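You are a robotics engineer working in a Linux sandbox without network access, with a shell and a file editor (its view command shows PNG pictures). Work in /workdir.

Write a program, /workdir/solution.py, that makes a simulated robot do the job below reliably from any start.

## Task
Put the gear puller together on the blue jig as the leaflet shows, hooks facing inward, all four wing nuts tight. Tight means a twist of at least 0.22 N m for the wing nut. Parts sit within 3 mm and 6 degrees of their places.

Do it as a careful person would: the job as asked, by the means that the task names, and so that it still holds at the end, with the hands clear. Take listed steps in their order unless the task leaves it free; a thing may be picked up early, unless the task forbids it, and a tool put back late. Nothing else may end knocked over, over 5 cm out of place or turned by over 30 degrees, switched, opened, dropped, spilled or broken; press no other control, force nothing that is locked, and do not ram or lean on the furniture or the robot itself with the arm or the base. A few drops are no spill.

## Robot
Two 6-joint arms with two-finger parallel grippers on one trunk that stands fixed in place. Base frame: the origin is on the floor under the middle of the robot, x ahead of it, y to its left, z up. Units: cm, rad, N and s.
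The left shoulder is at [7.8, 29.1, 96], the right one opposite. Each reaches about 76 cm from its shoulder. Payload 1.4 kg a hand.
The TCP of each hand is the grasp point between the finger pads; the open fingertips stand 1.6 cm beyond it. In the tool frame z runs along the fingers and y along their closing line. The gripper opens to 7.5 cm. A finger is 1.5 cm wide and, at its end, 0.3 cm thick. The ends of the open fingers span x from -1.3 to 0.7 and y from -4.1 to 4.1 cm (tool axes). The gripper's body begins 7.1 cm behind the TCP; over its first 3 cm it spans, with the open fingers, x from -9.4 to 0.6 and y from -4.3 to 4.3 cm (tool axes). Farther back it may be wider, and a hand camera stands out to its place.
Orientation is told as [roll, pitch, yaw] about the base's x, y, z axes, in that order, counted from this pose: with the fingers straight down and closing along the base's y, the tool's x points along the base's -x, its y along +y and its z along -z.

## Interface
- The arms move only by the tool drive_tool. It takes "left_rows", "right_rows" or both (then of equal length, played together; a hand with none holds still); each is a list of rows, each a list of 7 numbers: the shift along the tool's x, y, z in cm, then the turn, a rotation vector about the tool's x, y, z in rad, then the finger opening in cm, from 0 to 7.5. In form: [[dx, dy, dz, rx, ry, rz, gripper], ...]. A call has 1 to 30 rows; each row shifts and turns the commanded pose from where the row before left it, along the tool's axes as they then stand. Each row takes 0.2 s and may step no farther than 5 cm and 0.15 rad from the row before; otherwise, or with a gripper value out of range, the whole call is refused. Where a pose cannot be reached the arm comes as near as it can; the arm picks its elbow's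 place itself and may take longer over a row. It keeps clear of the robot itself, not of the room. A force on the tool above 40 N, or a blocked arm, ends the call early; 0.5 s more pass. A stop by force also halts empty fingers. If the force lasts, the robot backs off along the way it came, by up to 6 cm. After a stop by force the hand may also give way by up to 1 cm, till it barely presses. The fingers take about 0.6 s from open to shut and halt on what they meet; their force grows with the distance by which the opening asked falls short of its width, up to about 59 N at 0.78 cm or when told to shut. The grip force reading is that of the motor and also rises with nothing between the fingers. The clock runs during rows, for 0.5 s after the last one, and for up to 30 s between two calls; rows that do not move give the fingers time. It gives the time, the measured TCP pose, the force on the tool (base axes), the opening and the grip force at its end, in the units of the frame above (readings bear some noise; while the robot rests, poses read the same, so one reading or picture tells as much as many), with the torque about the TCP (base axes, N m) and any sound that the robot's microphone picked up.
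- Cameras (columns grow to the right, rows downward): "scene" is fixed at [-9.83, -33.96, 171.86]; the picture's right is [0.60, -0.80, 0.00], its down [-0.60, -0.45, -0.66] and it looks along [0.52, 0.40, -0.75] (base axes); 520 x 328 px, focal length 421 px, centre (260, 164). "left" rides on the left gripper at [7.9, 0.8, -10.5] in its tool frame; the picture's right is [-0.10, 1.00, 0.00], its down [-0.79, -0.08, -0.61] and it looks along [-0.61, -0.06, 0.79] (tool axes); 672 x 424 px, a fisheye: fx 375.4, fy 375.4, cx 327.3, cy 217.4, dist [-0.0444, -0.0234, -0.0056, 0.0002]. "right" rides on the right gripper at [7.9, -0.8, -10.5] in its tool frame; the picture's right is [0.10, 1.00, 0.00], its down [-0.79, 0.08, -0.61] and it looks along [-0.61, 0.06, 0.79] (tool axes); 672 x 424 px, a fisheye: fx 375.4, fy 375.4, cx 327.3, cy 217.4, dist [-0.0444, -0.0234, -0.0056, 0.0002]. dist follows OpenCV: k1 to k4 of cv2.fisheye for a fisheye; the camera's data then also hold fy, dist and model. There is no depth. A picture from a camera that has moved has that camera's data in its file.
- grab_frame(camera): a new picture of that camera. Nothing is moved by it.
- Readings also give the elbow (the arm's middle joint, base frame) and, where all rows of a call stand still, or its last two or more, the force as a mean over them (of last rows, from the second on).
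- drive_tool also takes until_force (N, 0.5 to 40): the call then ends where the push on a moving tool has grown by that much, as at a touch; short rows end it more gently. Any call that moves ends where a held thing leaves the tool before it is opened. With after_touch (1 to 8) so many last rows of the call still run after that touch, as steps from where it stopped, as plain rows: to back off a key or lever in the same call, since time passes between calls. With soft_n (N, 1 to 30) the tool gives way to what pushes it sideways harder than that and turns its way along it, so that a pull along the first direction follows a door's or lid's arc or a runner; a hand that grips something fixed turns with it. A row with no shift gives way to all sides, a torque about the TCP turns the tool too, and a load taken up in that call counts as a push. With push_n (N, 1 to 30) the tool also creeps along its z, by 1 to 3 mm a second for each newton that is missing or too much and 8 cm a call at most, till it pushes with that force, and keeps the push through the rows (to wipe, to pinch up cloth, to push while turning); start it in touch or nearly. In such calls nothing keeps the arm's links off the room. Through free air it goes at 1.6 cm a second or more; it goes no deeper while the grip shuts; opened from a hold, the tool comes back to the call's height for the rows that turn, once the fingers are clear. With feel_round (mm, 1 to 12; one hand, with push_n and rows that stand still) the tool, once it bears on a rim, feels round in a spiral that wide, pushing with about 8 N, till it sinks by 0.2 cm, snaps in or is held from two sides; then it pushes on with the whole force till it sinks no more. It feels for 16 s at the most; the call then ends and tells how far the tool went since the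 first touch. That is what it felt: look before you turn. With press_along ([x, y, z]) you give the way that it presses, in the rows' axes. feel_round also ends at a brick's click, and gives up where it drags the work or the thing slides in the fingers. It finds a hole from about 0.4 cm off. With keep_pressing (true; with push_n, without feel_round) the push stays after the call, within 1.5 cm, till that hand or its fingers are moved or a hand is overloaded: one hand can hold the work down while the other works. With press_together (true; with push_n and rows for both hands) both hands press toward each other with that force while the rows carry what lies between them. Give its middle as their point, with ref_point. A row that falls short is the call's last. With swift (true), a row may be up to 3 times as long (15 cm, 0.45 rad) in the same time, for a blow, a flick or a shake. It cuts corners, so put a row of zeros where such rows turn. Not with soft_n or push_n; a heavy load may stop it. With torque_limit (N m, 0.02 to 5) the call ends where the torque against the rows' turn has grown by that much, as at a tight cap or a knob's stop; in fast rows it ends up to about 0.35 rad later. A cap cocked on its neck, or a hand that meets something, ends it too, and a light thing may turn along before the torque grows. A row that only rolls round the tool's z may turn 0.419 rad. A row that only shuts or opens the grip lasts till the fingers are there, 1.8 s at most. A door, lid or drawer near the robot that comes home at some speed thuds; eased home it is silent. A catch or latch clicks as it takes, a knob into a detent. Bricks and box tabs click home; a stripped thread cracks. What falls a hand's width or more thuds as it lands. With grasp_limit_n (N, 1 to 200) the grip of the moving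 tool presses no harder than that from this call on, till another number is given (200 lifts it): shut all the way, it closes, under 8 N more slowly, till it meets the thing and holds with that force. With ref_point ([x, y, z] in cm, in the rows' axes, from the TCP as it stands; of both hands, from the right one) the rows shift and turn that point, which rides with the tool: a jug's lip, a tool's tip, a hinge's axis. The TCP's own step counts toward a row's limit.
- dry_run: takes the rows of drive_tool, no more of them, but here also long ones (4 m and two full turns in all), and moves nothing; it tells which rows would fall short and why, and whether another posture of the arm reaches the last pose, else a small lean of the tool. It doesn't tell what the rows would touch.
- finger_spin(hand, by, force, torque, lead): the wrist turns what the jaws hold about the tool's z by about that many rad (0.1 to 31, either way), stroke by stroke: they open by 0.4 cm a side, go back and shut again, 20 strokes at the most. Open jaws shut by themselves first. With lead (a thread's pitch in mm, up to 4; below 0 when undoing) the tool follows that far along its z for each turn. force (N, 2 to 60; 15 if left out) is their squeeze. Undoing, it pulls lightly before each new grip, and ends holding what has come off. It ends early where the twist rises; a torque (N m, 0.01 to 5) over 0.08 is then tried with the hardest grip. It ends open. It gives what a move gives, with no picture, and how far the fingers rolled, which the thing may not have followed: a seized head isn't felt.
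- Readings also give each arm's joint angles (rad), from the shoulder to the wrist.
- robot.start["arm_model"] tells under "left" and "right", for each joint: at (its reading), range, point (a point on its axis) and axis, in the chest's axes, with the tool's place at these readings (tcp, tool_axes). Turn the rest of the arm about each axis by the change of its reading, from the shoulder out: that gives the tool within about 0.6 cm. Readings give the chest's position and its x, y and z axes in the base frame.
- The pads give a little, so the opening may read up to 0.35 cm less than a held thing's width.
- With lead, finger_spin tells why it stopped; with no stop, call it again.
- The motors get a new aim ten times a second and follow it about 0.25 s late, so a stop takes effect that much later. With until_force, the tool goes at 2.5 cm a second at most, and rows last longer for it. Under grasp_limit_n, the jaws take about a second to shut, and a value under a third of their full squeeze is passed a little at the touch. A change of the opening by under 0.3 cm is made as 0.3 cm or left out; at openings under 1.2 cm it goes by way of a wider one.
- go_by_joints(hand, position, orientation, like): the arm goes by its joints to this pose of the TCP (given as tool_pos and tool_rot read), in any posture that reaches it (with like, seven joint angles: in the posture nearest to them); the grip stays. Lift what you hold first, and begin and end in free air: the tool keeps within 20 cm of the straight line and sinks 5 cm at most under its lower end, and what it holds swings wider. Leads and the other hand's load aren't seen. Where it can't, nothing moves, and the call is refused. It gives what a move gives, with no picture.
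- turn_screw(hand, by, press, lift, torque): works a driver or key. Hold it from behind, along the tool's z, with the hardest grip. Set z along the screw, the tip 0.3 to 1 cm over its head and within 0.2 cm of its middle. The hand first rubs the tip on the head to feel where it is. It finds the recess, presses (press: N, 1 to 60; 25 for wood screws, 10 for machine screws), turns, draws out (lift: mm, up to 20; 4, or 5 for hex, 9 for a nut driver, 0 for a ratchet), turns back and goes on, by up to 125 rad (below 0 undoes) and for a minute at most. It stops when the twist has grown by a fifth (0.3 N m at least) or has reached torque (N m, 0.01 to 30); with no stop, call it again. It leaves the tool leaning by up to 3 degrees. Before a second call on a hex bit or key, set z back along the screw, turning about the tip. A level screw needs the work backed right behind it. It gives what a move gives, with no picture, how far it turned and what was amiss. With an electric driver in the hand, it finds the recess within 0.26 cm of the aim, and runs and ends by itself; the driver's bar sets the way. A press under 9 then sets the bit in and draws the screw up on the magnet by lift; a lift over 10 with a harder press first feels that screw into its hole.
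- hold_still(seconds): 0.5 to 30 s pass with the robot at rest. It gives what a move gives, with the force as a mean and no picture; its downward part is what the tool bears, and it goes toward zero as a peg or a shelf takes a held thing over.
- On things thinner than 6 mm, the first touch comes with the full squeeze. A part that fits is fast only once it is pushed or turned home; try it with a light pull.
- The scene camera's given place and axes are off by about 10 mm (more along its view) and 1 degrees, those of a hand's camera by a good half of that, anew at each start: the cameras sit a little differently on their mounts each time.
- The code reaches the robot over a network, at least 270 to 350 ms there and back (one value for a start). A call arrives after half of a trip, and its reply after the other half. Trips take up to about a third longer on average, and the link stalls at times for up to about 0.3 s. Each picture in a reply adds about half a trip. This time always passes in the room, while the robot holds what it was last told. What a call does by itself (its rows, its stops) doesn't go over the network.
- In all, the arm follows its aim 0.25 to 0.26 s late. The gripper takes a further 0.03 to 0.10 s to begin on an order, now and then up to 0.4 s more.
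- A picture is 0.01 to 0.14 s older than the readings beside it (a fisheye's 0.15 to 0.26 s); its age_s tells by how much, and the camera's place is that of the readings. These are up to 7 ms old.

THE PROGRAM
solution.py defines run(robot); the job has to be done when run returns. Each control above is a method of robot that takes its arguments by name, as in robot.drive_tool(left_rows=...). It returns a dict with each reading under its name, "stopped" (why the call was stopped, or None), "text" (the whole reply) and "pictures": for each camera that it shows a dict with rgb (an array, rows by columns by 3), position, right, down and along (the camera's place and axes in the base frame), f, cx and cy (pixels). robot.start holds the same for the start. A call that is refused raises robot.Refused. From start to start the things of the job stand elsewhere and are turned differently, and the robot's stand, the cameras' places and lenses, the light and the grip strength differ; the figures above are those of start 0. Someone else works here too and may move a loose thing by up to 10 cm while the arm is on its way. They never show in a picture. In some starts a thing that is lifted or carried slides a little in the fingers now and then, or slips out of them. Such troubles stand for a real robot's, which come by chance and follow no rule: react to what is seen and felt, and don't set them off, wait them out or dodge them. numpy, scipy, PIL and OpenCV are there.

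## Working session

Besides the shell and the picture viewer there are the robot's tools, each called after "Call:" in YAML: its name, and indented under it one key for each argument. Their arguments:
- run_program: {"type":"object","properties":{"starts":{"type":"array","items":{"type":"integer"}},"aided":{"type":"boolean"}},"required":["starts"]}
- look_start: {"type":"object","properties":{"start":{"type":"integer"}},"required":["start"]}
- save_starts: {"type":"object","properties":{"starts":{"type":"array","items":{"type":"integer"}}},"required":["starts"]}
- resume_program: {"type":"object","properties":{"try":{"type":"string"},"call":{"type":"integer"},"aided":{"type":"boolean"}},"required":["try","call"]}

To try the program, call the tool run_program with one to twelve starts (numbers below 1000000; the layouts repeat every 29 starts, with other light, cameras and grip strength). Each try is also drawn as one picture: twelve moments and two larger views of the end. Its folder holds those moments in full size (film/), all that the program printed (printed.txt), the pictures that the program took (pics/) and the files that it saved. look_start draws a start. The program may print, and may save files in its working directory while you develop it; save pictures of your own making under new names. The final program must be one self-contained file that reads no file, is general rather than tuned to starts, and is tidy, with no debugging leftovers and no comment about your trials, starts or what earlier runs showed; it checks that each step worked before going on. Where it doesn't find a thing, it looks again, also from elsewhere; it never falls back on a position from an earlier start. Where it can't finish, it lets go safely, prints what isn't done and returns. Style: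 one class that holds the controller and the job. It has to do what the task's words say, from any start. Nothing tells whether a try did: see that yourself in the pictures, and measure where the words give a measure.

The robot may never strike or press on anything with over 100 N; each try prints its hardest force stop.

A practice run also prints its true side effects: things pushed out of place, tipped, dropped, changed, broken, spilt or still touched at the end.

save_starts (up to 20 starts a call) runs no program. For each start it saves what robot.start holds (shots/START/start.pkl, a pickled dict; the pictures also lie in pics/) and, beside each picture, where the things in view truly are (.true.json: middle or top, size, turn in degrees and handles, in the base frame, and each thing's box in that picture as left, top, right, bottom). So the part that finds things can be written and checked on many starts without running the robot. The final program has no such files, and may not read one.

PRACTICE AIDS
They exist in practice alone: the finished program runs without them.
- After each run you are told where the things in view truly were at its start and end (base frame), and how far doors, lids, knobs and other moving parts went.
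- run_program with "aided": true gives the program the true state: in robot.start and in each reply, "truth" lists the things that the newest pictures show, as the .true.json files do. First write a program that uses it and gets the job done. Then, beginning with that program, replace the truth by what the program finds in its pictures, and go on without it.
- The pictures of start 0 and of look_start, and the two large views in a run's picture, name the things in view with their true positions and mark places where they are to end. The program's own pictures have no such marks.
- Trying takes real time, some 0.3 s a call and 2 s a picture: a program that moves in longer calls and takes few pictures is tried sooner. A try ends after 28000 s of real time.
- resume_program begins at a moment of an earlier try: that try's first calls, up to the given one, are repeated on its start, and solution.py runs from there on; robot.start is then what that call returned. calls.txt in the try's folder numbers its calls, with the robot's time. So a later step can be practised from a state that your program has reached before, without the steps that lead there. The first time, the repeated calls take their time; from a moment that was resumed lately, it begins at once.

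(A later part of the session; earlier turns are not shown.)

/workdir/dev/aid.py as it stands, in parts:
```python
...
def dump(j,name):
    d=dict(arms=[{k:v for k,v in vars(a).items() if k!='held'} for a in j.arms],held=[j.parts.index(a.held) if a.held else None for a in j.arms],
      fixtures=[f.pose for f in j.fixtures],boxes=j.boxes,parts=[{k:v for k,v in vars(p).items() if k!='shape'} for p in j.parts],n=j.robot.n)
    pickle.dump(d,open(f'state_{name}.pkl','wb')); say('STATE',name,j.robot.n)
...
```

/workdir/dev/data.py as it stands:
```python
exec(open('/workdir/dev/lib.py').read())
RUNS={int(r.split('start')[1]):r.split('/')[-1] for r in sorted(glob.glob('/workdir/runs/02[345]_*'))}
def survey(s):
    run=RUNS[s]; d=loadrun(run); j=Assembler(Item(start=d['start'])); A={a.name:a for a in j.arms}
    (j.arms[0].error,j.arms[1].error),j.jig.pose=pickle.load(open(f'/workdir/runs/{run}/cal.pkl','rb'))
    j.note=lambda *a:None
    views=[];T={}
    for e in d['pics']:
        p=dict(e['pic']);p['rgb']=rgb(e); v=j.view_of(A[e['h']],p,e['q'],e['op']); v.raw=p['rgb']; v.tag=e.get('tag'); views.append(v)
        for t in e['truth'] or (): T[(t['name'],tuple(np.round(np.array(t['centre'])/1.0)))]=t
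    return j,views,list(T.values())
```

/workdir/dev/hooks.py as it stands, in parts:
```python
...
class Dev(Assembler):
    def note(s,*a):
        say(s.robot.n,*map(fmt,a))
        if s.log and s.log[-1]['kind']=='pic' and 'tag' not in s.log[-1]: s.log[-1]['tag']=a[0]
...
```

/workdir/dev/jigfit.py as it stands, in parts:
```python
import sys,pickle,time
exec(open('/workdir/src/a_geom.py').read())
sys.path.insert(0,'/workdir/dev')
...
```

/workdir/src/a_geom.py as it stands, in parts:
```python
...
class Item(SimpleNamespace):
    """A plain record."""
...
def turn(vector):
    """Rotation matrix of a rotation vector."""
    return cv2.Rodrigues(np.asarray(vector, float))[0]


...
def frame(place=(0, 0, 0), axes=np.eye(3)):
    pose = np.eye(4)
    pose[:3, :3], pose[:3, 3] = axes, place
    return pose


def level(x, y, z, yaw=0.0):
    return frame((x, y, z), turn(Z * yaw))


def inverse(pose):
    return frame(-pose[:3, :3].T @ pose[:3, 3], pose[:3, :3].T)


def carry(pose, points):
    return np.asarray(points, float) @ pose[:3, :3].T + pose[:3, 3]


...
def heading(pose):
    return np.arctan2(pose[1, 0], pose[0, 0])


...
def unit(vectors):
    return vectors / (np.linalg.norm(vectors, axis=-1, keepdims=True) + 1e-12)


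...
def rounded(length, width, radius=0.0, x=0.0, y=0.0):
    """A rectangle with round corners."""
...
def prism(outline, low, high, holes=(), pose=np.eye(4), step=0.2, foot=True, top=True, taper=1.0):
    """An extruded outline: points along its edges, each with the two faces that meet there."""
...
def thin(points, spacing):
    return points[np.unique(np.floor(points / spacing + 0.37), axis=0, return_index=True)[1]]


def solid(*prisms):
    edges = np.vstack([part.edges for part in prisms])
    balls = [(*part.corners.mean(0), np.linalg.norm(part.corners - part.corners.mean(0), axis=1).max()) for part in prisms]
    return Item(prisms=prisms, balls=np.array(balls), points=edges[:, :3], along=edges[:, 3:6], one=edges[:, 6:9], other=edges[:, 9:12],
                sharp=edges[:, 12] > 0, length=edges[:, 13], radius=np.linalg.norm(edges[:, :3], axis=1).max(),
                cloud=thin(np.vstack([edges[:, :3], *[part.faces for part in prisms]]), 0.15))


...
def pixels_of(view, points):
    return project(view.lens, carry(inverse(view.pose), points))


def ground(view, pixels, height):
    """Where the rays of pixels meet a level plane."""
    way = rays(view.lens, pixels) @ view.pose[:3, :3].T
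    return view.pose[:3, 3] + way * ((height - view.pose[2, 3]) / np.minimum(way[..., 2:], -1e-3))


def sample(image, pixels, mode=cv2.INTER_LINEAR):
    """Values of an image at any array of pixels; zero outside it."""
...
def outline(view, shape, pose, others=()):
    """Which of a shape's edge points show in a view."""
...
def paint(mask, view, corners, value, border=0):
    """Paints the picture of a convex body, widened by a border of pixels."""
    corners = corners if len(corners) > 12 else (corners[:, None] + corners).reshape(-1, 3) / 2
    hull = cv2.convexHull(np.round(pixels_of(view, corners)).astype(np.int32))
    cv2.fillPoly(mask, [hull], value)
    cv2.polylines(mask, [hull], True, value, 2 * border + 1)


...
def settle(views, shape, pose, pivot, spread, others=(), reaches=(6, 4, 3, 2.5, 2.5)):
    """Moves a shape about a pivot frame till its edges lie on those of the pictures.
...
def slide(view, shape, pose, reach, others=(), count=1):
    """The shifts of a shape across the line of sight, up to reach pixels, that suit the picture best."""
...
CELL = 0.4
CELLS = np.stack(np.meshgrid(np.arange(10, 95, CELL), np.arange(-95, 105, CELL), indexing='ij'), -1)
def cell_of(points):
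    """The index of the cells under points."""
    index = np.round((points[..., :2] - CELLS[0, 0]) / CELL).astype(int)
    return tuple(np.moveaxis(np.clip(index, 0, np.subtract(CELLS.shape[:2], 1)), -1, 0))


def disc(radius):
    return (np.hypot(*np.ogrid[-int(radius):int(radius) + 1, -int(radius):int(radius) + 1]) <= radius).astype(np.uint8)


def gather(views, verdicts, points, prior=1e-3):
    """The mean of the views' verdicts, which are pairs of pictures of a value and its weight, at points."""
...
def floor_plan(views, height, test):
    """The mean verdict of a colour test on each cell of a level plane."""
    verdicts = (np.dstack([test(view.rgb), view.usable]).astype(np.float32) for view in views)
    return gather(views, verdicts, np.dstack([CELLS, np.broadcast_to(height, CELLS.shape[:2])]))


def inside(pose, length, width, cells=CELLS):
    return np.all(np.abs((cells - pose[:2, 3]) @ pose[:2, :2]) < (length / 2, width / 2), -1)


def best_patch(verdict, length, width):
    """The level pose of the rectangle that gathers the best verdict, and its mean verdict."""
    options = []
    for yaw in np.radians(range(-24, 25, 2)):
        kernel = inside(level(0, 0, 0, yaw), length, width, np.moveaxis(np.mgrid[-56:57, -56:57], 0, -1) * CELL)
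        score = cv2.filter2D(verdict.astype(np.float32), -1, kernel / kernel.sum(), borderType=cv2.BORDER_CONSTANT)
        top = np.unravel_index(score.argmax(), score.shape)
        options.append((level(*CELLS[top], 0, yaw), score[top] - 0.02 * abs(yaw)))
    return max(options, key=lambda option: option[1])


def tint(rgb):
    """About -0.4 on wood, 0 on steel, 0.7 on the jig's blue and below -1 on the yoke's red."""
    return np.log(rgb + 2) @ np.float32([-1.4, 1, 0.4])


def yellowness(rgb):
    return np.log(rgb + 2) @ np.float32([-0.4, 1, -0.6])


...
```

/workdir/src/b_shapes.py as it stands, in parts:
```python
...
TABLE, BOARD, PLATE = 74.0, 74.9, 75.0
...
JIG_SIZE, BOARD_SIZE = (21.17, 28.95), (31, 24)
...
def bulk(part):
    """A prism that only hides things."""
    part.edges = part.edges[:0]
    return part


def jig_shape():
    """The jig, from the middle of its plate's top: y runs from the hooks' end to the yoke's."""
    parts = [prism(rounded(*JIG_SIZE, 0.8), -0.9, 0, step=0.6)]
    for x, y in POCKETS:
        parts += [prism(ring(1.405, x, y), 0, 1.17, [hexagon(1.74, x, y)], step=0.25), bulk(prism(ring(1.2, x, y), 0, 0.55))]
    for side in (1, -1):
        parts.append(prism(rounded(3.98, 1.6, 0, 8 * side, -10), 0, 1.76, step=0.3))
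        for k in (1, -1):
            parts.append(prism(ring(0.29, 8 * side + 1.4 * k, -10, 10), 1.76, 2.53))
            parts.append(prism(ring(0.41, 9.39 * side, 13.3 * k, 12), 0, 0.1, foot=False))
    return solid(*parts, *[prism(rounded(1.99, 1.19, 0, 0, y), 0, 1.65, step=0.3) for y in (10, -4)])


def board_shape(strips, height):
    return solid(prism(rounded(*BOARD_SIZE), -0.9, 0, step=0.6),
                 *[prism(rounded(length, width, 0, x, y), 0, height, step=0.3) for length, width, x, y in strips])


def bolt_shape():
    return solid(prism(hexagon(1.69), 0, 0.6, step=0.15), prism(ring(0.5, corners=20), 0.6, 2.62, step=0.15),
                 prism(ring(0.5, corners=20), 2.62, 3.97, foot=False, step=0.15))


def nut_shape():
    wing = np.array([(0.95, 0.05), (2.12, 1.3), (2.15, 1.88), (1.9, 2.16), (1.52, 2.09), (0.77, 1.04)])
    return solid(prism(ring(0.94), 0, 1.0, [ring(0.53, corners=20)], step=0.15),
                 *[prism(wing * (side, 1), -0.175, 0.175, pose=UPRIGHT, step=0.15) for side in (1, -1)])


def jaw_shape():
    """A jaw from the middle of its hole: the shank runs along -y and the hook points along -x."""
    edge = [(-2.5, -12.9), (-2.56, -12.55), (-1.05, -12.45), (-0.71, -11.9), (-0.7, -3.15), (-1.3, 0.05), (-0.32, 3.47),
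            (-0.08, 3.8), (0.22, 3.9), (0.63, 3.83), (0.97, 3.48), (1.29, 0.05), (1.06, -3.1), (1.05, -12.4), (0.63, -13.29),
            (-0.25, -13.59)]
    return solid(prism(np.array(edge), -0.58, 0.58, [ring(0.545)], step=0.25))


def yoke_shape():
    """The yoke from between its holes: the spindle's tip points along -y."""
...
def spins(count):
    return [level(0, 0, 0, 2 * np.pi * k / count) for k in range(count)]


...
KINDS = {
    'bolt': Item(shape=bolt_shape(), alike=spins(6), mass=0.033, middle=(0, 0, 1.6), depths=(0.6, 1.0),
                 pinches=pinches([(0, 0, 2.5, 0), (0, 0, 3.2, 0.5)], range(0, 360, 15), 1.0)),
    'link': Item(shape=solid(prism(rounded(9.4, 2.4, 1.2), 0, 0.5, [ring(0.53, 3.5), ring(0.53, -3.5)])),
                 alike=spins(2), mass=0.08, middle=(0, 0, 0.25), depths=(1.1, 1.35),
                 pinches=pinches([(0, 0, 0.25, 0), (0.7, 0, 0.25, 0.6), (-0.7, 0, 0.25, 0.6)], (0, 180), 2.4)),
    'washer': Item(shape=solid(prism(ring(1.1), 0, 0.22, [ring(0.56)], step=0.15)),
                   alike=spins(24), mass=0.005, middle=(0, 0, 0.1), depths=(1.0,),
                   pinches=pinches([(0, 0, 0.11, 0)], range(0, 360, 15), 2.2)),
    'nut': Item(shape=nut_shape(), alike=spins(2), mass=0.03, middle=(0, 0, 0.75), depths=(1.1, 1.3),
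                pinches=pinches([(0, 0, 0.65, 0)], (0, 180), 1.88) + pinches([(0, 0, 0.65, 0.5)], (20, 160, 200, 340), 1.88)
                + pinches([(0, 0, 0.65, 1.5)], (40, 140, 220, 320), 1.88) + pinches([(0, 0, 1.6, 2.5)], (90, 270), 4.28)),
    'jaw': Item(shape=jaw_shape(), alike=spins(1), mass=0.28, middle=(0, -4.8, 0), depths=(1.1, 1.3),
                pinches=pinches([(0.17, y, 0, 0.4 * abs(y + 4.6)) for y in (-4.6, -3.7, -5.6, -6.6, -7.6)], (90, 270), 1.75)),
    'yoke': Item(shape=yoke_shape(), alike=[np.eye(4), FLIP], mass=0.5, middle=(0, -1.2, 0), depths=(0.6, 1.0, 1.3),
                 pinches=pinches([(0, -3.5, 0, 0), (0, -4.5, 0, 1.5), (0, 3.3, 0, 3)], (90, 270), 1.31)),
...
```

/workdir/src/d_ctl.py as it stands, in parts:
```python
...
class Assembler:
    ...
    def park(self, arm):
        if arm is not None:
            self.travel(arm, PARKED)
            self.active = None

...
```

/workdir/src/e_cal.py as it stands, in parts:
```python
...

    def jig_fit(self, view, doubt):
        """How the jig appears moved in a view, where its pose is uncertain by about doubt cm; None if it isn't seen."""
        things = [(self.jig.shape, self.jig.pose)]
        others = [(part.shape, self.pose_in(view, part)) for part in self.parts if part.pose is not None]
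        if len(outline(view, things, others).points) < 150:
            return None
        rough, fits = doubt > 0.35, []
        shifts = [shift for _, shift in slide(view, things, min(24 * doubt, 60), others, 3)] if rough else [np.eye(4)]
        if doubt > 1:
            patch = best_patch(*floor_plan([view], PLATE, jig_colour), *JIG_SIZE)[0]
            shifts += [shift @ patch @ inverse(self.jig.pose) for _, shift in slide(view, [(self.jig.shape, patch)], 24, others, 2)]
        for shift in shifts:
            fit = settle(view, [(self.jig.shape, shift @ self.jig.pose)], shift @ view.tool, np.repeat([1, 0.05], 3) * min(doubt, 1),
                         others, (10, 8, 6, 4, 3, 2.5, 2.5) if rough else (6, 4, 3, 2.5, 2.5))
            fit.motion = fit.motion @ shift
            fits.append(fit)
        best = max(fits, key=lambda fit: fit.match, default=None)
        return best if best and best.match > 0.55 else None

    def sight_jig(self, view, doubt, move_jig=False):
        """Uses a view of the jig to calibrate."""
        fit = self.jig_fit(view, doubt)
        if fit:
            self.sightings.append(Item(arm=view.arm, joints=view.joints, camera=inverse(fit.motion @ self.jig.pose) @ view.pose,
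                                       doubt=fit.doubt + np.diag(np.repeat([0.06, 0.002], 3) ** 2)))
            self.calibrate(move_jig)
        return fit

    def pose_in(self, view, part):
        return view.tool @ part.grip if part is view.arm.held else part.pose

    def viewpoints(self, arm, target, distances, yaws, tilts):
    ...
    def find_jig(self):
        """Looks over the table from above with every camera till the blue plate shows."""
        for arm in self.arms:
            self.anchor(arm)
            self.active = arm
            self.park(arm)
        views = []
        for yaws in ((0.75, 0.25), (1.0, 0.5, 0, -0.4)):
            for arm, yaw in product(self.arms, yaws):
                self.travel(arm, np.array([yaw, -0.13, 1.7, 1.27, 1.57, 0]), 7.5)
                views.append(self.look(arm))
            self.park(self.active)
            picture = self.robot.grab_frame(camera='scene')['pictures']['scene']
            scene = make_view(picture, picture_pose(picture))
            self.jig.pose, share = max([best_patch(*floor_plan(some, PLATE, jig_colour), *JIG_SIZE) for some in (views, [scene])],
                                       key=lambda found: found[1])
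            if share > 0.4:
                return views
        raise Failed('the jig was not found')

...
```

```bash
cd /workdir; python3 - <<'EOF'
s=open('src/a_geom.py').read()
s=s.replace("    corners = corners if len(corners) > 12 else (corners[:, None] + corners).reshape(-1, 3) / 2\n","    corners = np.vstack([corners, (corners[:, None] + corners[::len(corners) // 9 + 1]).reshape(-1, 3) / 2])\n")
s=s.replace('''def best_patch(verdict, length, width):
    """The level pose of the rectangle that gathers the best verdict, and its mean verdict."""
    options = []
    for yaw in np.radians(range(-24, 25, 2)):
        kernel = inside(level(0, 0, 0, yaw), length, width, np.moveaxis(np.mgrid[-56:57, -56:57], 0, -1) * CELL)
        score = cv2.filter2D(verdict.astype(np.float32), -1, kernel / kernel.sum(), borderType=cv2.BORDER_CONSTANT)
        top = np.unravel_index(score.argmax(), score.shape)
        options.append((level(*CELLS[top], 0, yaw), score[top] - 0.02 * abs(yaw)))''','''def best_patch(verdict, size, height):
    """The level pose of the rectangle whose verdict stands out most from that around it, and by how much."""
    options, cells = [], np.moveaxis(np.mgrid[-60:61, -60:61], 0, -1) * CELL
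    for yaw in np.radians(range(-24, 25, 2)):
        core, wider = (inside(level(0, 0, 0, yaw), np.add(size, more), cells) for more in (0, 4))
        kernel = core / core.sum() - 0.5 * (wider & ~core) / (wider & ~core).sum()
        score = cv2.filter2D(verdict.astype(np.float32), -1, kernel, borderType=cv2.BORDER_CONSTANT)
        top = np.unravel_index(score.argmax(), score.shape)
        options.append((level(*CELLS[top], height, yaw), score[top] - 0.02 * abs(yaw)))''')
s=s.replace('''def inside(pose, length, width, cells=CELLS):
    return np.all(np.abs((cells - pose[:2, 3]) @ pose[:2, :2]) < (length / 2, width / 2), -1)''','''def inside(pose, size, places=CELLS):
    """Which places lie over or under a level rectangle."""
    return np.all(np.abs((places[..., :2] - pose[:2, 3]) @ pose[:2, :2]) < np.divide(size, 2), -1)''')
s=s.replace('''def yellowness(rgb):
    return np.log(rgb + 2) @ np.float32([-0.4, 1, -0.6])
''','''def paleness(rgb):
    """Higher on the boards' light, yellow wood than on the table."""
    return np.log(rgb + 2) @ np.float32([-0.35, 1.1, -0.6])
''')
open('src/a_geom.py','w').write(s)

s=open('src/b_shapes.py').read()
s=s.replace('''    return solid(*parts, *[prism(rounded(1.99''','''    parts.append(bulk(prism(rounded(8.6, 1.6, 0, 0, -12.6), -0.1, 0)))
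    return solid(*parts, *[prism(rounded(1.99''')
s=s.replace('''def bolt_shape''','''BOARDS = {'rack': board_shape([(0.88, 22, x, 0) for x in (7.2, 11.6, -6.2)], 0.78),
          'board': board_shape([(1.7, 1.7, 4, 4.5), (1.7, 1.7, 12.8, 4.4), (1.7, 1.7, 8.4, -5.5)], 1.3)}
SLOTS = [(kind, level(x, y, 0.78)) for kind, x in (('link', 9.4), ('washer', -6.2)) for y in (8.7, 2.9, -2.9, -8.7)]


def bolt_shape''')
s=s.replace("'bolt': Item(shape=bolt_shape(), alike","'bolt': Item(shape=bolt_shape(), count=4, rests=(0, 97), sway=0.08, alike")
s=s.replace("                 alike=spins(2), mass=0.08","                 count=4, rests=(0,), sway=0.08, alike=spins(2), mass=0.08")
s=s.replace("                   alike=spins(24)","                   count=4, rests=(0,), sway=0.1, alike=spins(24)")
s=s.replace("'nut': Item(shape=nut_shape(), alike","'nut': Item(shape=nut_shape(), count=4, rests=(0, 122), sway=0.2, alike")
s=s.replace("'jaw': Item(shape=jaw_shape(), alike","'jaw': Item(shape=jaw_shape(), count=2, rests=(0, 180), sway=0.1, alike")
s=s.replace("'yoke': Item(shape=yoke_shape(), alike","'yoke': Item(shape=yoke_shape(), count=1, rests=(0,), sway=0.3, alike")
open('src/b_shapes.py','w').write(s)

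s=open('src/e_cal.py').read()
a=s.index("    def jig_fit"); b=s.index("    def sight_jig")
s=s[:a]+'''    def jig_fit(self, view, doubt):
        """Where the jig appears in a view, when its pose is uncertain by about doubt cm; None if it isn't seen."""
        shape, others = self.jig.shape, self.others(view, self.jig)
        starts = [self.jig.pose] if len(outline(view, shape, self.jig.pose, others)) >= 150 else []
        if doubt > 1:
            starts.append(best_patch(floor_plan([view], PLATE, jig_colour), JIG_SIZE, PLATE)[0])
        rough, fits = doubt > 0.35, []
        for start in starts:
            for shift in slide(view, shape, start, min(24 * doubt, 40), others, 3) if rough else [np.eye(4)]:
                fits.append(settle([view], shape, shift @ start, shift @ view.tool, np.repeat([1, 0.05], 3) * min(doubt, 1),
                                   others, (10, 8, 6, 4, 3, 2.5, 2.5) if rough else (6, 4, 3, 2.5, 2.5)))
        best = max(fits, key=lambda fit: fit.match, default=None)
        return best if best and best.match > 0.55 else None

'''+s[b:]
s=s.replace("camera=inverse(fit.motion @ self.jig.pose) @ view.pose","camera=inverse(fit.pose) @ view.pose")
s=s.replace('''    def pose_in(self, view, part):
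        return view.tool @ part.grip if part is view.arm.held else part.pose
''','''    def others(self, view, thing):
        """The shapes and poses of what may hide a thing in a view."""
        return [(other.shape, view.tool @ other.grip if other is view.arm.held else other.pose)
                for other in self.fixtures + self.parts if other is not thing and other.pose is not None]
''')
a=s.index("            self.park(self.active)\n            picture"); b=s.index("            if share > 0.4")
s=s[:a]+"            self.jig.pose, share = best_patch(floor_plan(views, PLATE, jig_colour), JIG_SIZE, PLATE)\n"+s[b:]
s=s.replace("if share > 0.4:","if share > 0.5:")
open('src/e_cal.py','w').write(s)
EOF
cat > src/e_see.py <<'EOF'

    # ------------------------------------------------------------ finding the things

    def best_views(self, views, point, count):
        """The nearest views that show a point, from different sides."""
        chosen = []
        around = point + np.vstack([np.eye(3), -np.eye(3)]) * 1.2
        shown = [sample(view.usable, pixels_of(view, around), cv2.INTER_NEAREST).mean() for view in views]
        for k in np.argsort([np.linalg.norm(view.pose[:3, 3] - point) + 60 * (1 - part) for view, part in zip(views, shown)]):
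            sight = unit(views[k].pose[:3, 3] - point)
            if shown[k] > 0.3 and len(chosen) < count and all(sight @ unit(view.pose[:3, 3] - point) < 0.99 for view in chosen):
                chosen.append(views[k])
        return chosen

    def chart(self, views):
        """Finds the table's top, the leaflet and the boards."""
        top = floor_plan(views, TABLE + 0.3, lambda rgb: (tint(rgb) < -0.14) | (tint(rgb) > 0.35)) > 0.5
        labels = ndimage.label(cv2.morphologyEx((top | inside(self.jig.pose, JIG_SIZE)).astype(np.uint8), cv2.MORPH_OPEN, disc(3)))[0]
        top = ndimage.binary_fill_holes(labels == labels[cell_of(self.jig.pose[:3, 3])])
        self.top = cv2.morphologyEx(top.astype(np.uint8), cv2.MORPH_CLOSE, disc(12))
        edge = (np.roll(self.top, 3, 0) > np.roll(self.top, -3, 0)) & inside(self.jig.pose @ frame(20 * X), (22, 80))
        foot = best_patch(edge, (2.4, 42), TABLE)[0]
        self.boxes[2:] = [(foot @ frame(axes=turn(0.3 * Y)) @ frame((4, 0, 13)), np.array([4, 21.5, 15]))]
        pale = floor_plan(views, BOARD, paleness)
        wood = (self.top > 0) & ~inside(self.jig.pose, np.add(JIG_SIZE, 1))
        pale = np.clip((pale - np.median(pale[wood])) / 0.06, -0.5, 1.5) * wood
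        found = []
        for _ in BOARDS:
            start = best_patch(pale, BOARD_SIZE, BOARD)[0]
            pale[inside(start, BOARD_SIZE)] = 0
            near = self.best_views(views, start[:3, 3], 5)
            fits = {kind: max((settle(near, shape, start @ spin, start, np.array([0.6, 0.6, 0.1, 0.003, 0.003, 0.03]), (), (9, 7, 5, 4, 3, 2.5))
                               for spin in spins(2)), key=lambda fit: fit.match) for kind, shape in BOARDS.items()}
            found.append(fits)
        found.sort(key=lambda fits: fits['board'].match - fits['rack'].match)
        self.fixtures[1:] = [Item(kind=kind, shape=shape, pose=fits[kind].pose) for (kind, shape), fits in zip(BOARDS.items(), found)]
        self.note('boards', [[round(fit.match, 2) for fit in fits.values()] for fits in found])
        self.heights = np.full(CELLS.shape[:2], TABLE)
        for fixture in self.fixtures:
            size, height = (JIG_SIZE, PLATE) if fixture is self.jig else (BOARD_SIZE, BOARD)
            self.boxes.append((fixture.pose @ frame(-Z), np.r_[size, 2] / 2))
            self.heights[inside(fixture.pose, size)] = height
            points = carry(level(*fixture.pose[:2, 3], height, heading(fixture.pose)), fixture.shape.cloud)
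            np.maximum.at(self.heights, cell_of(points), points[:, 2])

    def strangeness(self, view):
        """How surely each pixel shows something that lies on the table, and how much it counts."""
        shade = cv2.GaussianBlur(tint(view.rgb), (0, 0), 0.6)
        pixels = np.moveaxis(np.indices(shade.shape)[::-1], 0, -1)
        low = ground(view, pixels, TABLE)
        high = low + (view.pose[:3, 3] - low) * (PLATE - TABLE) / (view.pose[2, 3] - TABLE)
        plate = inside(self.jig.pose, np.add(JIG_SIZE, -0.5), high)
        wood = (self.top[cell_of(low)] > 0) & ~inside(self.jig.pose, np.add(JIG_SIZE, 0.6), high) & ~inside(self.jig.pose, np.add(JIG_SIZE, 0.6), low)
        weight = view.usable * (plate | wood)
        plain = wood & (view.usable > 0) & (shade < -0.15) & (shade > -0.75)
        filled = np.where(plain, shade, np.median(shade[plain]) if plain.any() else -0.35)
        usual = cv2.medianBlur(np.uint8(-250 * filled), 51) / -250
        value = np.maximum(np.where(plate, (0.42 - shade) / 0.2, (shade - usual - 0.05) / 0.1), (-0.8 - shade) / 0.2)
        verdict = np.dstack([np.clip(value, 0, 1), weight]).astype(np.float32)
        for thing in [self.jig] + self.parts:
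            self.explain(view, verdict, thing)
        return verdict

    def explain(self, view, verdict, thing):
        if thing.pose is not None:
            for part in thing.shape.prisms[thing is self.jig:]:
                paint(verdict, view, carry(thing.pose, part.corners), (0, 0), 2)

    def guesses(self, kind, seed, views, verdicts, count):
        """The poses in which a part, resting at a seed point, best fills what is strange there."""
        shape, rests, sway = KINDS[kind].shape, KINDS[kind].rests, KINDS[kind].sway
        size = np.ptp(shape.cloud, axis=0).max()
        step, chance = 0.15 + size / 80, np.random.default_rng(0)
        corner = np.r_[seed - size - 0.5, TABLE]
        grid = np.moveaxis(np.indices(np.ceil(np.array([2 * size + 1, 2 * size + 1, 6]) / step).astype(int)), 0, -1) * step + corner
        volume = gather(views, verdicts, grid, 0.15)
        points = thin(shape.cloud, 0.35 + size / 25)
        points = points - points.mean(0)
        floor = ndimage.minimum_filter(self.heights, 2)
        bins = np.array(list(product(np.radians(rests), np.arange(12) * np.pi / 6)))
        noise = np.array([0, 0, sway, sway * min(1, 6 / size), 0.2])
        states = np.c_[np.tile(seed, (len(bins), 1)), np.zeros((len(bins), 2)), bins[:, 1]]
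        for shrink in (1, 1, 0.6, 0.4, 0.25, 0.15):
            tried = states[:, None] + chance.normal(size=(len(bins), 160, 5)) * noise * shrink * (np.arange(160) > 0)[:, None]
            tried[:, 1::2, 2:4] = 0
            flat = tried.reshape(-1, 5)
            axes = Rotation.from_euler('ZYX', flat[:, :1:-1] * (1, 1, 1)).as_matrix()[:, :, :] @ np.repeat([turn(X * a) for a in bins[:, 0]], 160, 0)
            world = points @ axes.transpose(0, 2, 1)
            if not noise[0]:
                flat[:, :2] -= world[np.arange(len(flat)), chance.integers(len(points), size=len(flat)), :2]
                noise[:2] = 0.25 + size / 25
            world[..., :2] += flat[:, None, :2]
            rise = np.max(floor[cell_of(world)] - world[..., 2], 1)
            world[..., 2] += rise[:, None]
            fill = ndimage.map_coordinates(volume, np.moveaxis((world - corner) / step, -1, 0), order=1).mean(1)
            best = np.arange(len(bins)) * 160 + (fill - 0.1 * np.abs(flat[:, 2:4]).sum(1)).reshape(-1, 160).argmax(1)
            states = flat[best]
        middle, found = thin(shape.cloud, 0.35 + size / 25).mean(0), []
        for k in best[np.argsort(-fill[best])]:
            pose = frame((*flat[k, :2], rise[k]), axes[k]) @ frame(-middle)
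            if len(found) < count and fill[k] > 0.3 and all(likeness(kind, pose, other) > 0.1 * size for other, _ in found):
                found.append((pose, fill[k]))
        return found

    def identify(self, kinds, seed, views, verdicts):
        """The part that best accounts for something strange at a seed point."""
        point = np.r_[seed, self.heights[cell_of(seed)] + 1]
        wide, fits = self.best_views(views, point, 8), []
        if len(wide) < 2:
            return None
        for kind in kinds:
            shape, middle = KINDS[kind].shape, KINDS[kind].middle
            for pose, fill in self.guesses(kind, seed, wide, [verdicts[views.index(view)] for view in wide], 3):
                pivot, sway = frame(carry(pose, middle)), KINDS[kind].sway * 0.4
                near = self.best_views(views, pivot[:3, 3], 4)
                fit = settle(near, shape, pose, pivot, np.array([0.3, 0.3, 0.1 + sway, sway, sway, 0.3]), self.others(wide[0], None),
                             (8, 6, 5, 4, 3, 2.5, 2.5) if shape.radius > 5 else (4, 3, 3, 2.5, 2.5))
                points = carry(fit.pose, thin(shape.cloud, 0.4))
                fit.fill = gather(wide, [verdicts[views.index(view)] for view in wide], points, 0.15).mean()
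                fits.append(Item(kind=kind, shape=shape, pose=fit.pose, merit=fit.match * min(fit.fill + 0.3, 1), match=fit.match, fill=fit.fill))
        self.note('identify', seed.round(1), [(fit.kind, round(fit.match, 2), round(float(fit.fill), 2)) for fit in sorted(fits, key=lambda fit: -fit.merit)[:4]])
        return max(fits, key=lambda fit: fit.merit, default=None)

    def missing(self, kind):
        return KINDS[kind].count - sum(part.kind == kind for part in self.parts)

    def find_parts(self, views):
        """Finds the parts that are not yet known: on the rack, then anywhere, the big ones first."""
        def add(found):
            self.parts.append(Item(kind=found.kind, shape=KINDS[found.kind].shape, pose=found.pose, grip=None, seat=None, merit=found.merit))
            for view, verdict in zip(views, verdicts):
                self.explain(view, verdict, self.parts[-1])

        verdicts = [self.strangeness(view) for view in views]
        for kind, slot in SLOTS:
            pose = self.fixtures[1].pose @ slot
            if self.missing(kind) and all(np.linalg.norm(part.pose[:3, 3] - pose[:3, 3]) > 1.5 for part in self.parts):
                fit = settle(self.best_views(views, pose[:3, 3], 4), KINDS[kind].shape, pose, pose, np.array([0.2, 0.2, 0.05, 0.01, 0.01, 0.03]),
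                             self.others(views[0], None), (4, 3, 2.5))
                self.note('slot', kind, fit.match)
                if fit.match > 0.45:
                    add(Item(kind=kind, pose=fit.pose, merit=fit.match))
        for kinds, area in ((['yoke'], 6), (['jaw', 'link'], 9), (['bolt', 'nut', 'washer'], 0.6)):
            if not any(map(self.missing, kinds)):
                continue
            if kinds == ['yoke']:
                plan = floor_plan(views, TABLE + 2.5, lambda rgb: tint(rgb) < -0.9) * self.top
            else:
                plan = np.max([gather(views, verdicts, np.dstack([CELLS, self.heights + rise]), 0.15) for rise in (0.4, 1.2)], 0)
            plan = cv2.GaussianBlur(plan, (0, 0), area ** 0.5)
            peaks, fits = np.argwhere((plan == ndimage.maximum_filter(plan, 5)) & (plan > 0.28)), []
            for peak in peaks[np.argsort(-plan[tuple(peaks.T)])][:24]:
                seed = CELLS[tuple(peak)]
                if all(np.linalg.norm(carry(fit.pose, fit.shape.cloud)[:, :2] - seed, axis=1).min() > 0.9 for fit in fits):
                    fit = self.identify([kind for kind in kinds if self.missing(kind)], seed, views, verdicts)
                    fits += [fit] if fit and fit.merit > 0.3 else []
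            for fit in sorted(fits, key=lambda fit: -fit.merit):
                middle = carry(fit.pose, KINDS[fit.kind].middle)
                if self.missing(fit.kind) and all(np.linalg.norm(carry(part.pose, part.shape.cloud) - middle, axis=1).min() > 0.7 for part in self.parts):
                    add(fit)
EOF
cat >> src/b_shapes.py <<'EOF'


def likeness(kind, pose, other):
    """By how far two poses of a part differ, but for turns that leave it alike."""
    points = KINDS[kind].shape.cloud[::25]
    return min(np.linalg.norm(carry(pose @ alike, points) - carry(other, points), axis=1).max() for alike in KINDS[kind].alike)
EOF
cat > dev/det.py <<'EOF'
exec(open('/workdir/dev/data.py').read())
def mosaic(j,V,sc=0.125):
    c=j.jig.pose[:3,3]
    xs,ys=np.arange(c[0]+32,c[0]-28,-sc),np.arange(c[1]+56,c[1]-62,-sc)
    cells=np.stack(np.meshgrid(xs,ys,[75.0],indexing='ij'),-1)[:,:,0]
    im=np.zeros(cells.shape,np.uint8); best=np.full(cells.shape[:2],1e9)
    for v in V:
        at=pixels_of(v,cells); d=np.linalg.norm(cells-v.pose[:3,3],axis=-1)+1e9*(sample(v.usable,at,cv2.INTER_NEAREST)==0)
        d=np.linalg.norm((cells-v.pose[:3,3])[...,:2],axis=-1)+d*0.3
        m=d<best; im[m]=(255*(sample(v.raw,at)[m]/255)**0.75)[:,::-1]; best[m]=d[m]
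    px=lambda p:np.round(np.c_[(ys[0]-p[:,1])/sc,(xs[0]-p[:,0])/sc]).astype(int)
    for t in j.fixtures+j.parts:
        col={'bolt':(0,255,0),'nut':(255,0,255),'jaw':(0,255,255),'yoke':(255,255,0)}.get(t.kind,(255,255,255))
        for pr in t.shape.prisms[:1 if t in j.fixtures else 9]:
            cv2.polylines(im,[cv2.convexHull(px(carry(t.pose,pr.corners)).astype(np.int32))],True,col,1)
    b,h=j.boxes[2]; cv2.polylines(im,[px(carry(b,[(-h[0],-h[1],-13),(-h[0],h[1],-13)])).astype(np.int32)],False,(0,0,255),1)
    return im
NAMES={'link bolt':'bolt','wing nut':'nut','puller link':'link','brass washer':'washer','puller jaw':'jaw','puller yoke':'yoke'}
def run(s,verbose=False):
    j,V,T=survey(s); t=time.time(); notes=[]
    j.note=lambda *a:notes.append(' '.join(map(str,a)))
    j.chart(V); t1=time.time(); j.find_parts(V); t2=time.time()
    out=f'{s}: t {t1-t:.0f}+{t2-t1:.0f} '+notes[0]+' missing '+str({k:j.missing(k) for k in KINDS if j.missing(k)})
    for tr in T:
        k=NAMES.get(tr['name'])
        if k:
            ds=[(np.linalg.norm((carry(p.pose,(p.shape.cloud.min(0)+p.shape.cloud.max(0))/2)-tr['centre'])*(1,1,3)),p) for p in j.parts if p.kind==k]
            d,p=min(ds,key=lambda x:x[0],default=(99,None))
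            tilt=p and np.degrees(np.arccos(p.pose[2,2]))
            if d>4.5 or abs(tilt-tr['tilt'])>8: out+=f"\n   ?? {k} {tr['centre']} t{tr['tilt']} d={d:.1f} tilt={tilt}"
    out+='\n   '+' '.join(f"{k}:"+','.join('%.2f'%p.merit for p in j.parts if p.kind==k) for k in KINDS)
    print(out,flush=True)
    if verbose: print('\n'.join(n for n in notes if n.startswith('ident')))
    cv2.imwrite(f'/workdir/tmp/det{s}.png',mosaic(j,V))
    pickle.dump(dict(fixtures=[f.pose for f in j.fixtures],parts=[(p.kind,p.pose) for p in j.parts],boxes=j.boxes,top=j.top,heights=j.heights),open(f'/workdir/tmp/det{s}.pkl','wb'))
    return j,V
if __name__=='__main__':
    cv2.setNumThreads(1)
    for s in sys.argv[1:]: run(int(s),len(sys.argv)<4)
EOF
python3 dev/det.py 13 16; python3 dev/mont.py tmp/a.png 1 1 tmp/det13.png tmp/det16.png
```

```text
13: t 1+22 boards [[0.55, 0.59], [0.26, 0.5]] missing {}
   ?? nut [23.0, -10.3, 75.1] t0 d=0.7 tilt=12.641763328861286
   bolt:0.63,0.60,0.56,0.52 link:0.63,0.79,0.79,0.78 washer:0.66,0.73,0.71,0.68 nut:0.58,0.57,0.49,0.42 jaw:0.63,0.54 yoke:0.49
identify [42.4 14.2] [('yoke', 0.49, 0.79), ('yoke', 0.38, 0.76), ('yoke', 0.19, 0.67)]
identify [ 61.6 -14.2] [('jaw', 0.21, 0.83), ('jaw', 0.15, 0.8), ('jaw', 0.11, 0.79)]
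identify [67.2 26.6] [('jaw', 0.14, 0.71), ('jaw', 0.12, 0.7), ('jaw', 0.12, 0.59)]
identify [ 72.  -15.8] [('jaw', 0.27, 0.74), ('jaw', 0.11, 0.75), ('jaw', 0.11, 0.79)]
identify [38.  40.6] [('jaw', 0.54, 0.69), ('jaw', 0.43, 0.66), ('jaw', 0.35, 0.64)]
identify [78.8 29.4] [('jaw', 0.09, 0.84), ('jaw', 0.07, 0.78), ('jaw', 0.06, 0.81)]
identify [29.2 41. ] [('jaw', 0.63, 0.71), ('jaw', 0.45, 0.68), ('jaw', 0.39, 0.66)]
identify [ 49.2 -16.6] [('jaw', 0.16, 0.41), ('jaw', 0.11, 0.44), ('jaw', 0.11, 0.43)]
identify [ 39.6 -46.6] []
identify [ 34.  -14.6] []
identify [ 23.2 -19.4] []
identify [ 22.4 -10.2] []
identify [ 36.4 -55. ] []
identify [ 32.8 -49.4] [('jaw', 0.16, 0.27), ('jaw', 0.15, 0.24), ('jaw', 0.13, 0.26)]
identify [ 60.4 -14.2] [('bolt', 0.3, 0.93), ('bolt', 0.27, 0.94), ('nut', 0.26, 0.94), ('nut', 0.24, 0.92)]
identify [61.2 25.8] [('nut', 0.26, 0.88), ('bolt', 0.25, 0.89), ('bolt', 0.24, 0.9), ('bolt', 0.22, 0.9)]
identify [ 48.8 -16.2] [('nut', 0.57, 0.86), ('bolt', 0.39, 0.74), ('bolt', 0.38, 0.72), ('nut', 0.36, 0.66)]
identify [66.4 27.4] [('bolt', 0.17, 0.87), ('bolt', 0.14, 0.85), ('bolt', 0.14, 0.8), ('nut', 0.11, 0.84)]
identify [64.8 27. ] [('bolt', 0.32, 0.88), ('bolt', 0.25, 0.85), ('nut', 0.24, 0.8), ('bolt', 0.23, 0.88)]
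identify [ 34. -15.] [('nut', 0.58, 0.75), ('nut', 0.52, 0.7), ('bolt', 0.41, 0.65), ('bolt', 0.4, 0.63)]
identify [ 71.2 -15.8] [('bolt', 0.28, 0.83), ('bolt', 0.23, 0.84), ('nut', 0.19, 0.82), ('bolt', 0.19, 0.84)]
identify [ 22.4 -10.2] [('nut', 0.53, 0.63), ('nut', 0.51, 0.65), ('nut', 0.47, 0.66), ('bolt', 0.42, 0.63)]
identify [ 73.2 -16.2] [('bolt', 0.23, 0.85), ('bolt', 0.23, 0.84), ('bolt', 0.22, 0.85), ('nut', 0.21, 0.83)]
identify [ 39.6 -45.8] [('bolt', 0.6, 0.82), ('bolt', 0.45, 0.7), ('bolt', 0.41, 0.66), ('nut', 0.38, 0.71)]
identify [ 36.  -54.6] [('bolt', 0.63, 0.79), ('bolt', 0.63, 0.81), ('bolt', 0.62, 0.8), ('nut', 0.38, 0.68)]
identify [ 41.2 -49.4] [('bolt', 0.52, 0.78), ('bolt', 0.52, 0.78), ('bolt', 0.5, 0.79), ('nut', 0.41, 0.7)]
identify [ 23.2 -19. ] [('nut', 0.47, 0.6), ('bolt', 0.44, 0.62), ('nut', 0.4, 0.65), ('bolt', 0.4, 0.62)]
identify [72.8 27.8] [('bolt', 0.11, 0.81), ('bolt', 0.1, 0.81), ('nut', 0.09, 0.82), ('bolt', 0.09, 0.8)]
identify [71.2 27.4] [('bolt', 0.11, 0.8), ('nut', 0.11, 0.81), ('bolt', 0.09, 0.83), ('nut', 0.09, 0.81)]
identify [ 32.4 -49. ] [('bolt', 0.56, 0.84), ('bolt', 0.54, 0.85), ('bolt', 0.4, 0.75), ('nut', 0.38, 0.78)]
identify [79.6 29.8] [('nut', 0.08, 0.77), ('nut', 0.07, 0.77), ('bolt', 0.06, 0.8), ('nut', 0.06, 0.79)]
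identify [ 80.8 -17.4] [('bolt', 0.16, 0.73), ('nut', 0.15, 0.74), ('bolt', 0.15, 0.75), ('bolt', 0.14, 0.74)]
identify [ 78.8 -16.6] [('bolt', 0.23, 0.76), ('nut', 0.19, 0.78), ('bolt', 0.18, 0.76), ('bolt', 0.18, 0.69)]
identify [41.2 17.4] [('nut', 0.28, 0.36), ('bolt', 0.23, 0.36), ('nut', 0.2, 0.32), ('nut', 0.2, 0.32)]
identify [78.8 63. ] [('nut', 0.3, 0.27), ('nut', 0.33, 0.22), ('nut', 0.3, 0.2)]
identify [77.6 63. ] [('nut', 0.31, 0.23)]
identify [ 18.4 -45.8] [('bolt', 0.17, 0.38), ('nut', 0.17, 0.36), ('nut', 0.16, 0.33), ('bolt', 0.15, 0.34)]
16: t 1+26 boards [[0.59, 0.61], [0.33, 0.62]] missing {'nut': 1}
   ?? bolt [26.7, 10.7, 76.0] t0 d=13.3 tilt=0.43508263404969477
   ?? nut [27.7, -33.2, 75.1] t0 d=29.4 tilt=7.927049567533586
   bolt:0.72,0.61,0.59,0.55 link:0.52,0.72,0.67,0.57 washer:0.58,0.55,0.61,0.56 nut:0.74,0.54,0.50 jaw:0.69,0.69 yoke:0.66
identify [56. 45.] [('yoke', 0.66, 0.73), ('yoke', 0.46, 0.72), ('yoke', 0.23, 0.71)]
identify [72.4 42.2] [('jaw', 0.1, 0.75), ('jaw', 0.09, 0.69), ('jaw', 0.08, 0.74)]
identify [66.8 40.6] [('jaw', 0.09, 0.72), ('jaw', 0.07, 0.72), ('jaw', 0.07, 0.68)]
identify [79.6 43.8] [('jaw', 0.13, 0.78), ('jaw', 0.12, 0.73), ('jaw', 0.08, 0.77)]
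identify [68.   0.2] [('jaw', 0.12, 0.8), ('jaw', 0.11, 0.77), ('jaw', 0.07, 0.81)]
identify [72.4 -0.2] [('jaw', 0.13, 0.79), ('jaw', 0.11, 0.83), ('jaw', 0.08, 0.83)]
identify [77.2 -1. ] [('jaw', 0.11, 0.83), ('jaw', 0.09, 0.82), ('jaw', 0.08, 0.82)]
identify [27.2 49. ] [('jaw', 0.59, 0.7), ('jaw', 0.39, 0.69), ('jaw', 0.32, 0.68)]
identify [37.2 58.2] [('jaw', 0.69, 0.67), ('jaw', 0.42, 0.64), ('jaw', 0.33, 0.64)]
identify [31.6 -3.8] [('jaw', 0.2, 0.33), ('jaw', 0.18, 0.33), ('jaw', 0.18, 0.33)]
identify [28.   4.6] [('jaw', 0.19, 0.35), ('jaw', 0.2, 0.32), ('jaw', 0.13, 0.33)]
identify [36.8 22.6] [('jaw', 0.12, 0.33), ('jaw', 0.11, 0.32), ('jaw', 0.05, 0.38)]
identify [34.4 43. ] [('jaw', 0.41, 0.63), ('jaw', 0.31, 0.62), ('jaw', 0.26, 0.6)]
identify [ 27.2 -33.8] []
identify [58.  12.2] [('jaw', 0.13, 0.43), ('jaw', 0.11, 0.33), ('jaw', 0.08, 0.45)]
identify [41.2 81.8] []
identify [38. 17.] [('jaw', 0.12, 0.31), ('jaw', 0.13, 0.3), ('jaw', 0.11, 0.34)]
identify [32.  64.6] [('jaw', 0.59, 0.71), ('jaw', 0.46, 0.7), ('jaw', 0.42, 0.68)]
identify [40.  42.2] [('jaw', 0.41, 0.57), ('jaw', 0.38, 0.57), ('jaw', 0.36, 0.61)]
identify [19.6 50.2] [('jaw', 0.73, 0.65), ('jaw', 0.49, 0.65), ('jaw', 0.38, 0.63)]
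identify [26.4 10.6] [('jaw', 0.2, 0.31), ('jaw', 0.2, 0.3), ('jaw', 0.18, 0.33)]
identify [20. 43.] [('jaw', 0.41, 0.61), ('jaw', 0.33, 0.62), ('jaw', 0.32, 0.6)]
identify [41.6 50.6] [('jaw', 0.7, 0.69), ('jaw', 0.42, 0.64), ('jaw', 0.39, 0.66)]
identify [66.8  0.2] [('bolt', 0.25, 0.9), ('nut', 0.24, 0.9), ('bolt', 0.24, 0.91), ('nut', 0.23, 0.89)]
identify [65.2 40.6] [('bolt', 0.32, 0.87), ('bolt', 0.32, 0.87), ('bolt', 0.29, 0.86), ('nut', 0.28, 0.85)]
identify [38.  16.6] [('bolt', 0.72, 0.8), ('bolt', 0.65, 0.8), ('bolt', 0.32, 0.58), ('nut', 0.31, 0.53)]
identify [36.4 23. ] [('nut', 0.74, 0.73), ('nut', 0.59, 0.71), ('bolt', 0.43, 0.67), ('bolt', 0.41, 0.66)]
identify [69.6 -0.6] [('bolt', 0.27, 0.87), ('nut', 0.24, 0.86), ('bolt', 0.23, 0.89), ('nut', 0.23, 0.89)]
identify [74.  -0.6] [('bolt', 0.19, 0.85), ('bolt', 0.16, 0.85), ('bolt', 0.15, 0.85), ('nut', 0.14, 0.87)]
identify [76.4 -1. ] [('bolt', 0.22, 0.86), ('bolt', 0.16, 0.83), ('nut', 0.15, 0.84), ('bolt', 0.13, 0.86)]
identify [68.8 41.8] [('bolt', 0.31, 0.85), ('bolt', 0.27, 0.85), ('bolt', 0.27, 0.86), ('nut', 0.26, 0.83)]
identify [70.4 42.2] [('bolt', 0.23, 0.79), ('bolt', 0.22, 0.77), ('nut', 0.19, 0.82), ('bolt', 0.16, 0.77)]
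identify [72.  42.6] [('nut', 0.13, 0.81), ('bolt', 0.13, 0.79), ('nut', 0.12, 0.76), ('bolt', 0.11, 0.78)]
identify [74.4 43. ] [('bolt', 0.15, 0.73), ('bolt', 0.14, 0.73), ('bolt', 0.13, 0.74), ('nut', 0.1, 0.75)]
identify [57.6 12.2] [('bolt', 0.55, 0.7), ('bolt', 0.52, 0.73), ('bolt', 0.51, 0.75), ('nut', 0.29, 0.57)]
identify [32.  -3.8] [('nut', 0.52, 0.66), ('nut', 0.48, 0.7), ('bolt', 0.43, 0.61), ('bolt', 0.39, 0.62)]
identify [81.6 -1. ] [('nut', 0.22, 0.79), ('bolt', 0.21, 0.8), ('nut', 0.18, 0.77), ('bolt', 0.17, 0.8)]
identify [79.6 44.2] [('bolt', 0.22, 0.74), ('bolt', 0.21, 0.74), ('nut', 0.21, 0.76), ('bolt', 0.21, 0.75)]
identify [82.8 -1.4] [('nut', 0.26, 0.75), ('bolt', 0.26, 0.82), ('bolt', 0.25, 0.82), ('nut', 0.24, 0.81)]
identify [82.  44.6] [('bolt', 0.19, 0.73), ('bolt', 0.19, 0.72), ('bolt', 0.16, 0.75), ('nut', 0.16, 0.74)]
identify [ 26.8 -33. ] [('bolt', 0.59, 0.79), ('bolt', 0.58, 0.79), ('nut', 0.57, 0.67), ('nut', 0.59, 0.63)]
identify [27.6  5. ] [('nut', 0.57, 0.65), ('nut', 0.56, 0.64), ('bolt', 0.38, 0.58), ('nut', 0.34, 0.62)]
identify [42.  81.8] [('bolt', 0.34, 0.25), ('bolt', 0.33, 0.25), ('bolt', 0.29, 0.28), ('nut', 0.26, 0.29)]
identify [ 41.2 -18.6] [('bolt', 0.72, 0.55), ('bolt', 0.72, 0.54), ('bolt', 0.65, 0.55), ('nut', 0.35, 0.38)]
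identify [40.8 81.8] [('bolt', 0.35, 0.24), ('bolt', 0.34, 0.25), ('bolt', 0.28, 0.26), ('nut', 0.27, 0.27)]
identify [35.2 42.6] [('bolt', 0.19, 0.51), ('bolt', 0.17, 0.54), ('nut', 0.2, 0.44), ('bolt', 0.17, 0.52)]
identify [18.8 50.2] [('nut', 0.18, 0.28), ('nut', 0.13, 0.29), ('bolt', 0.13, 0.27), ('nut', 0.12, 0.27)]
```

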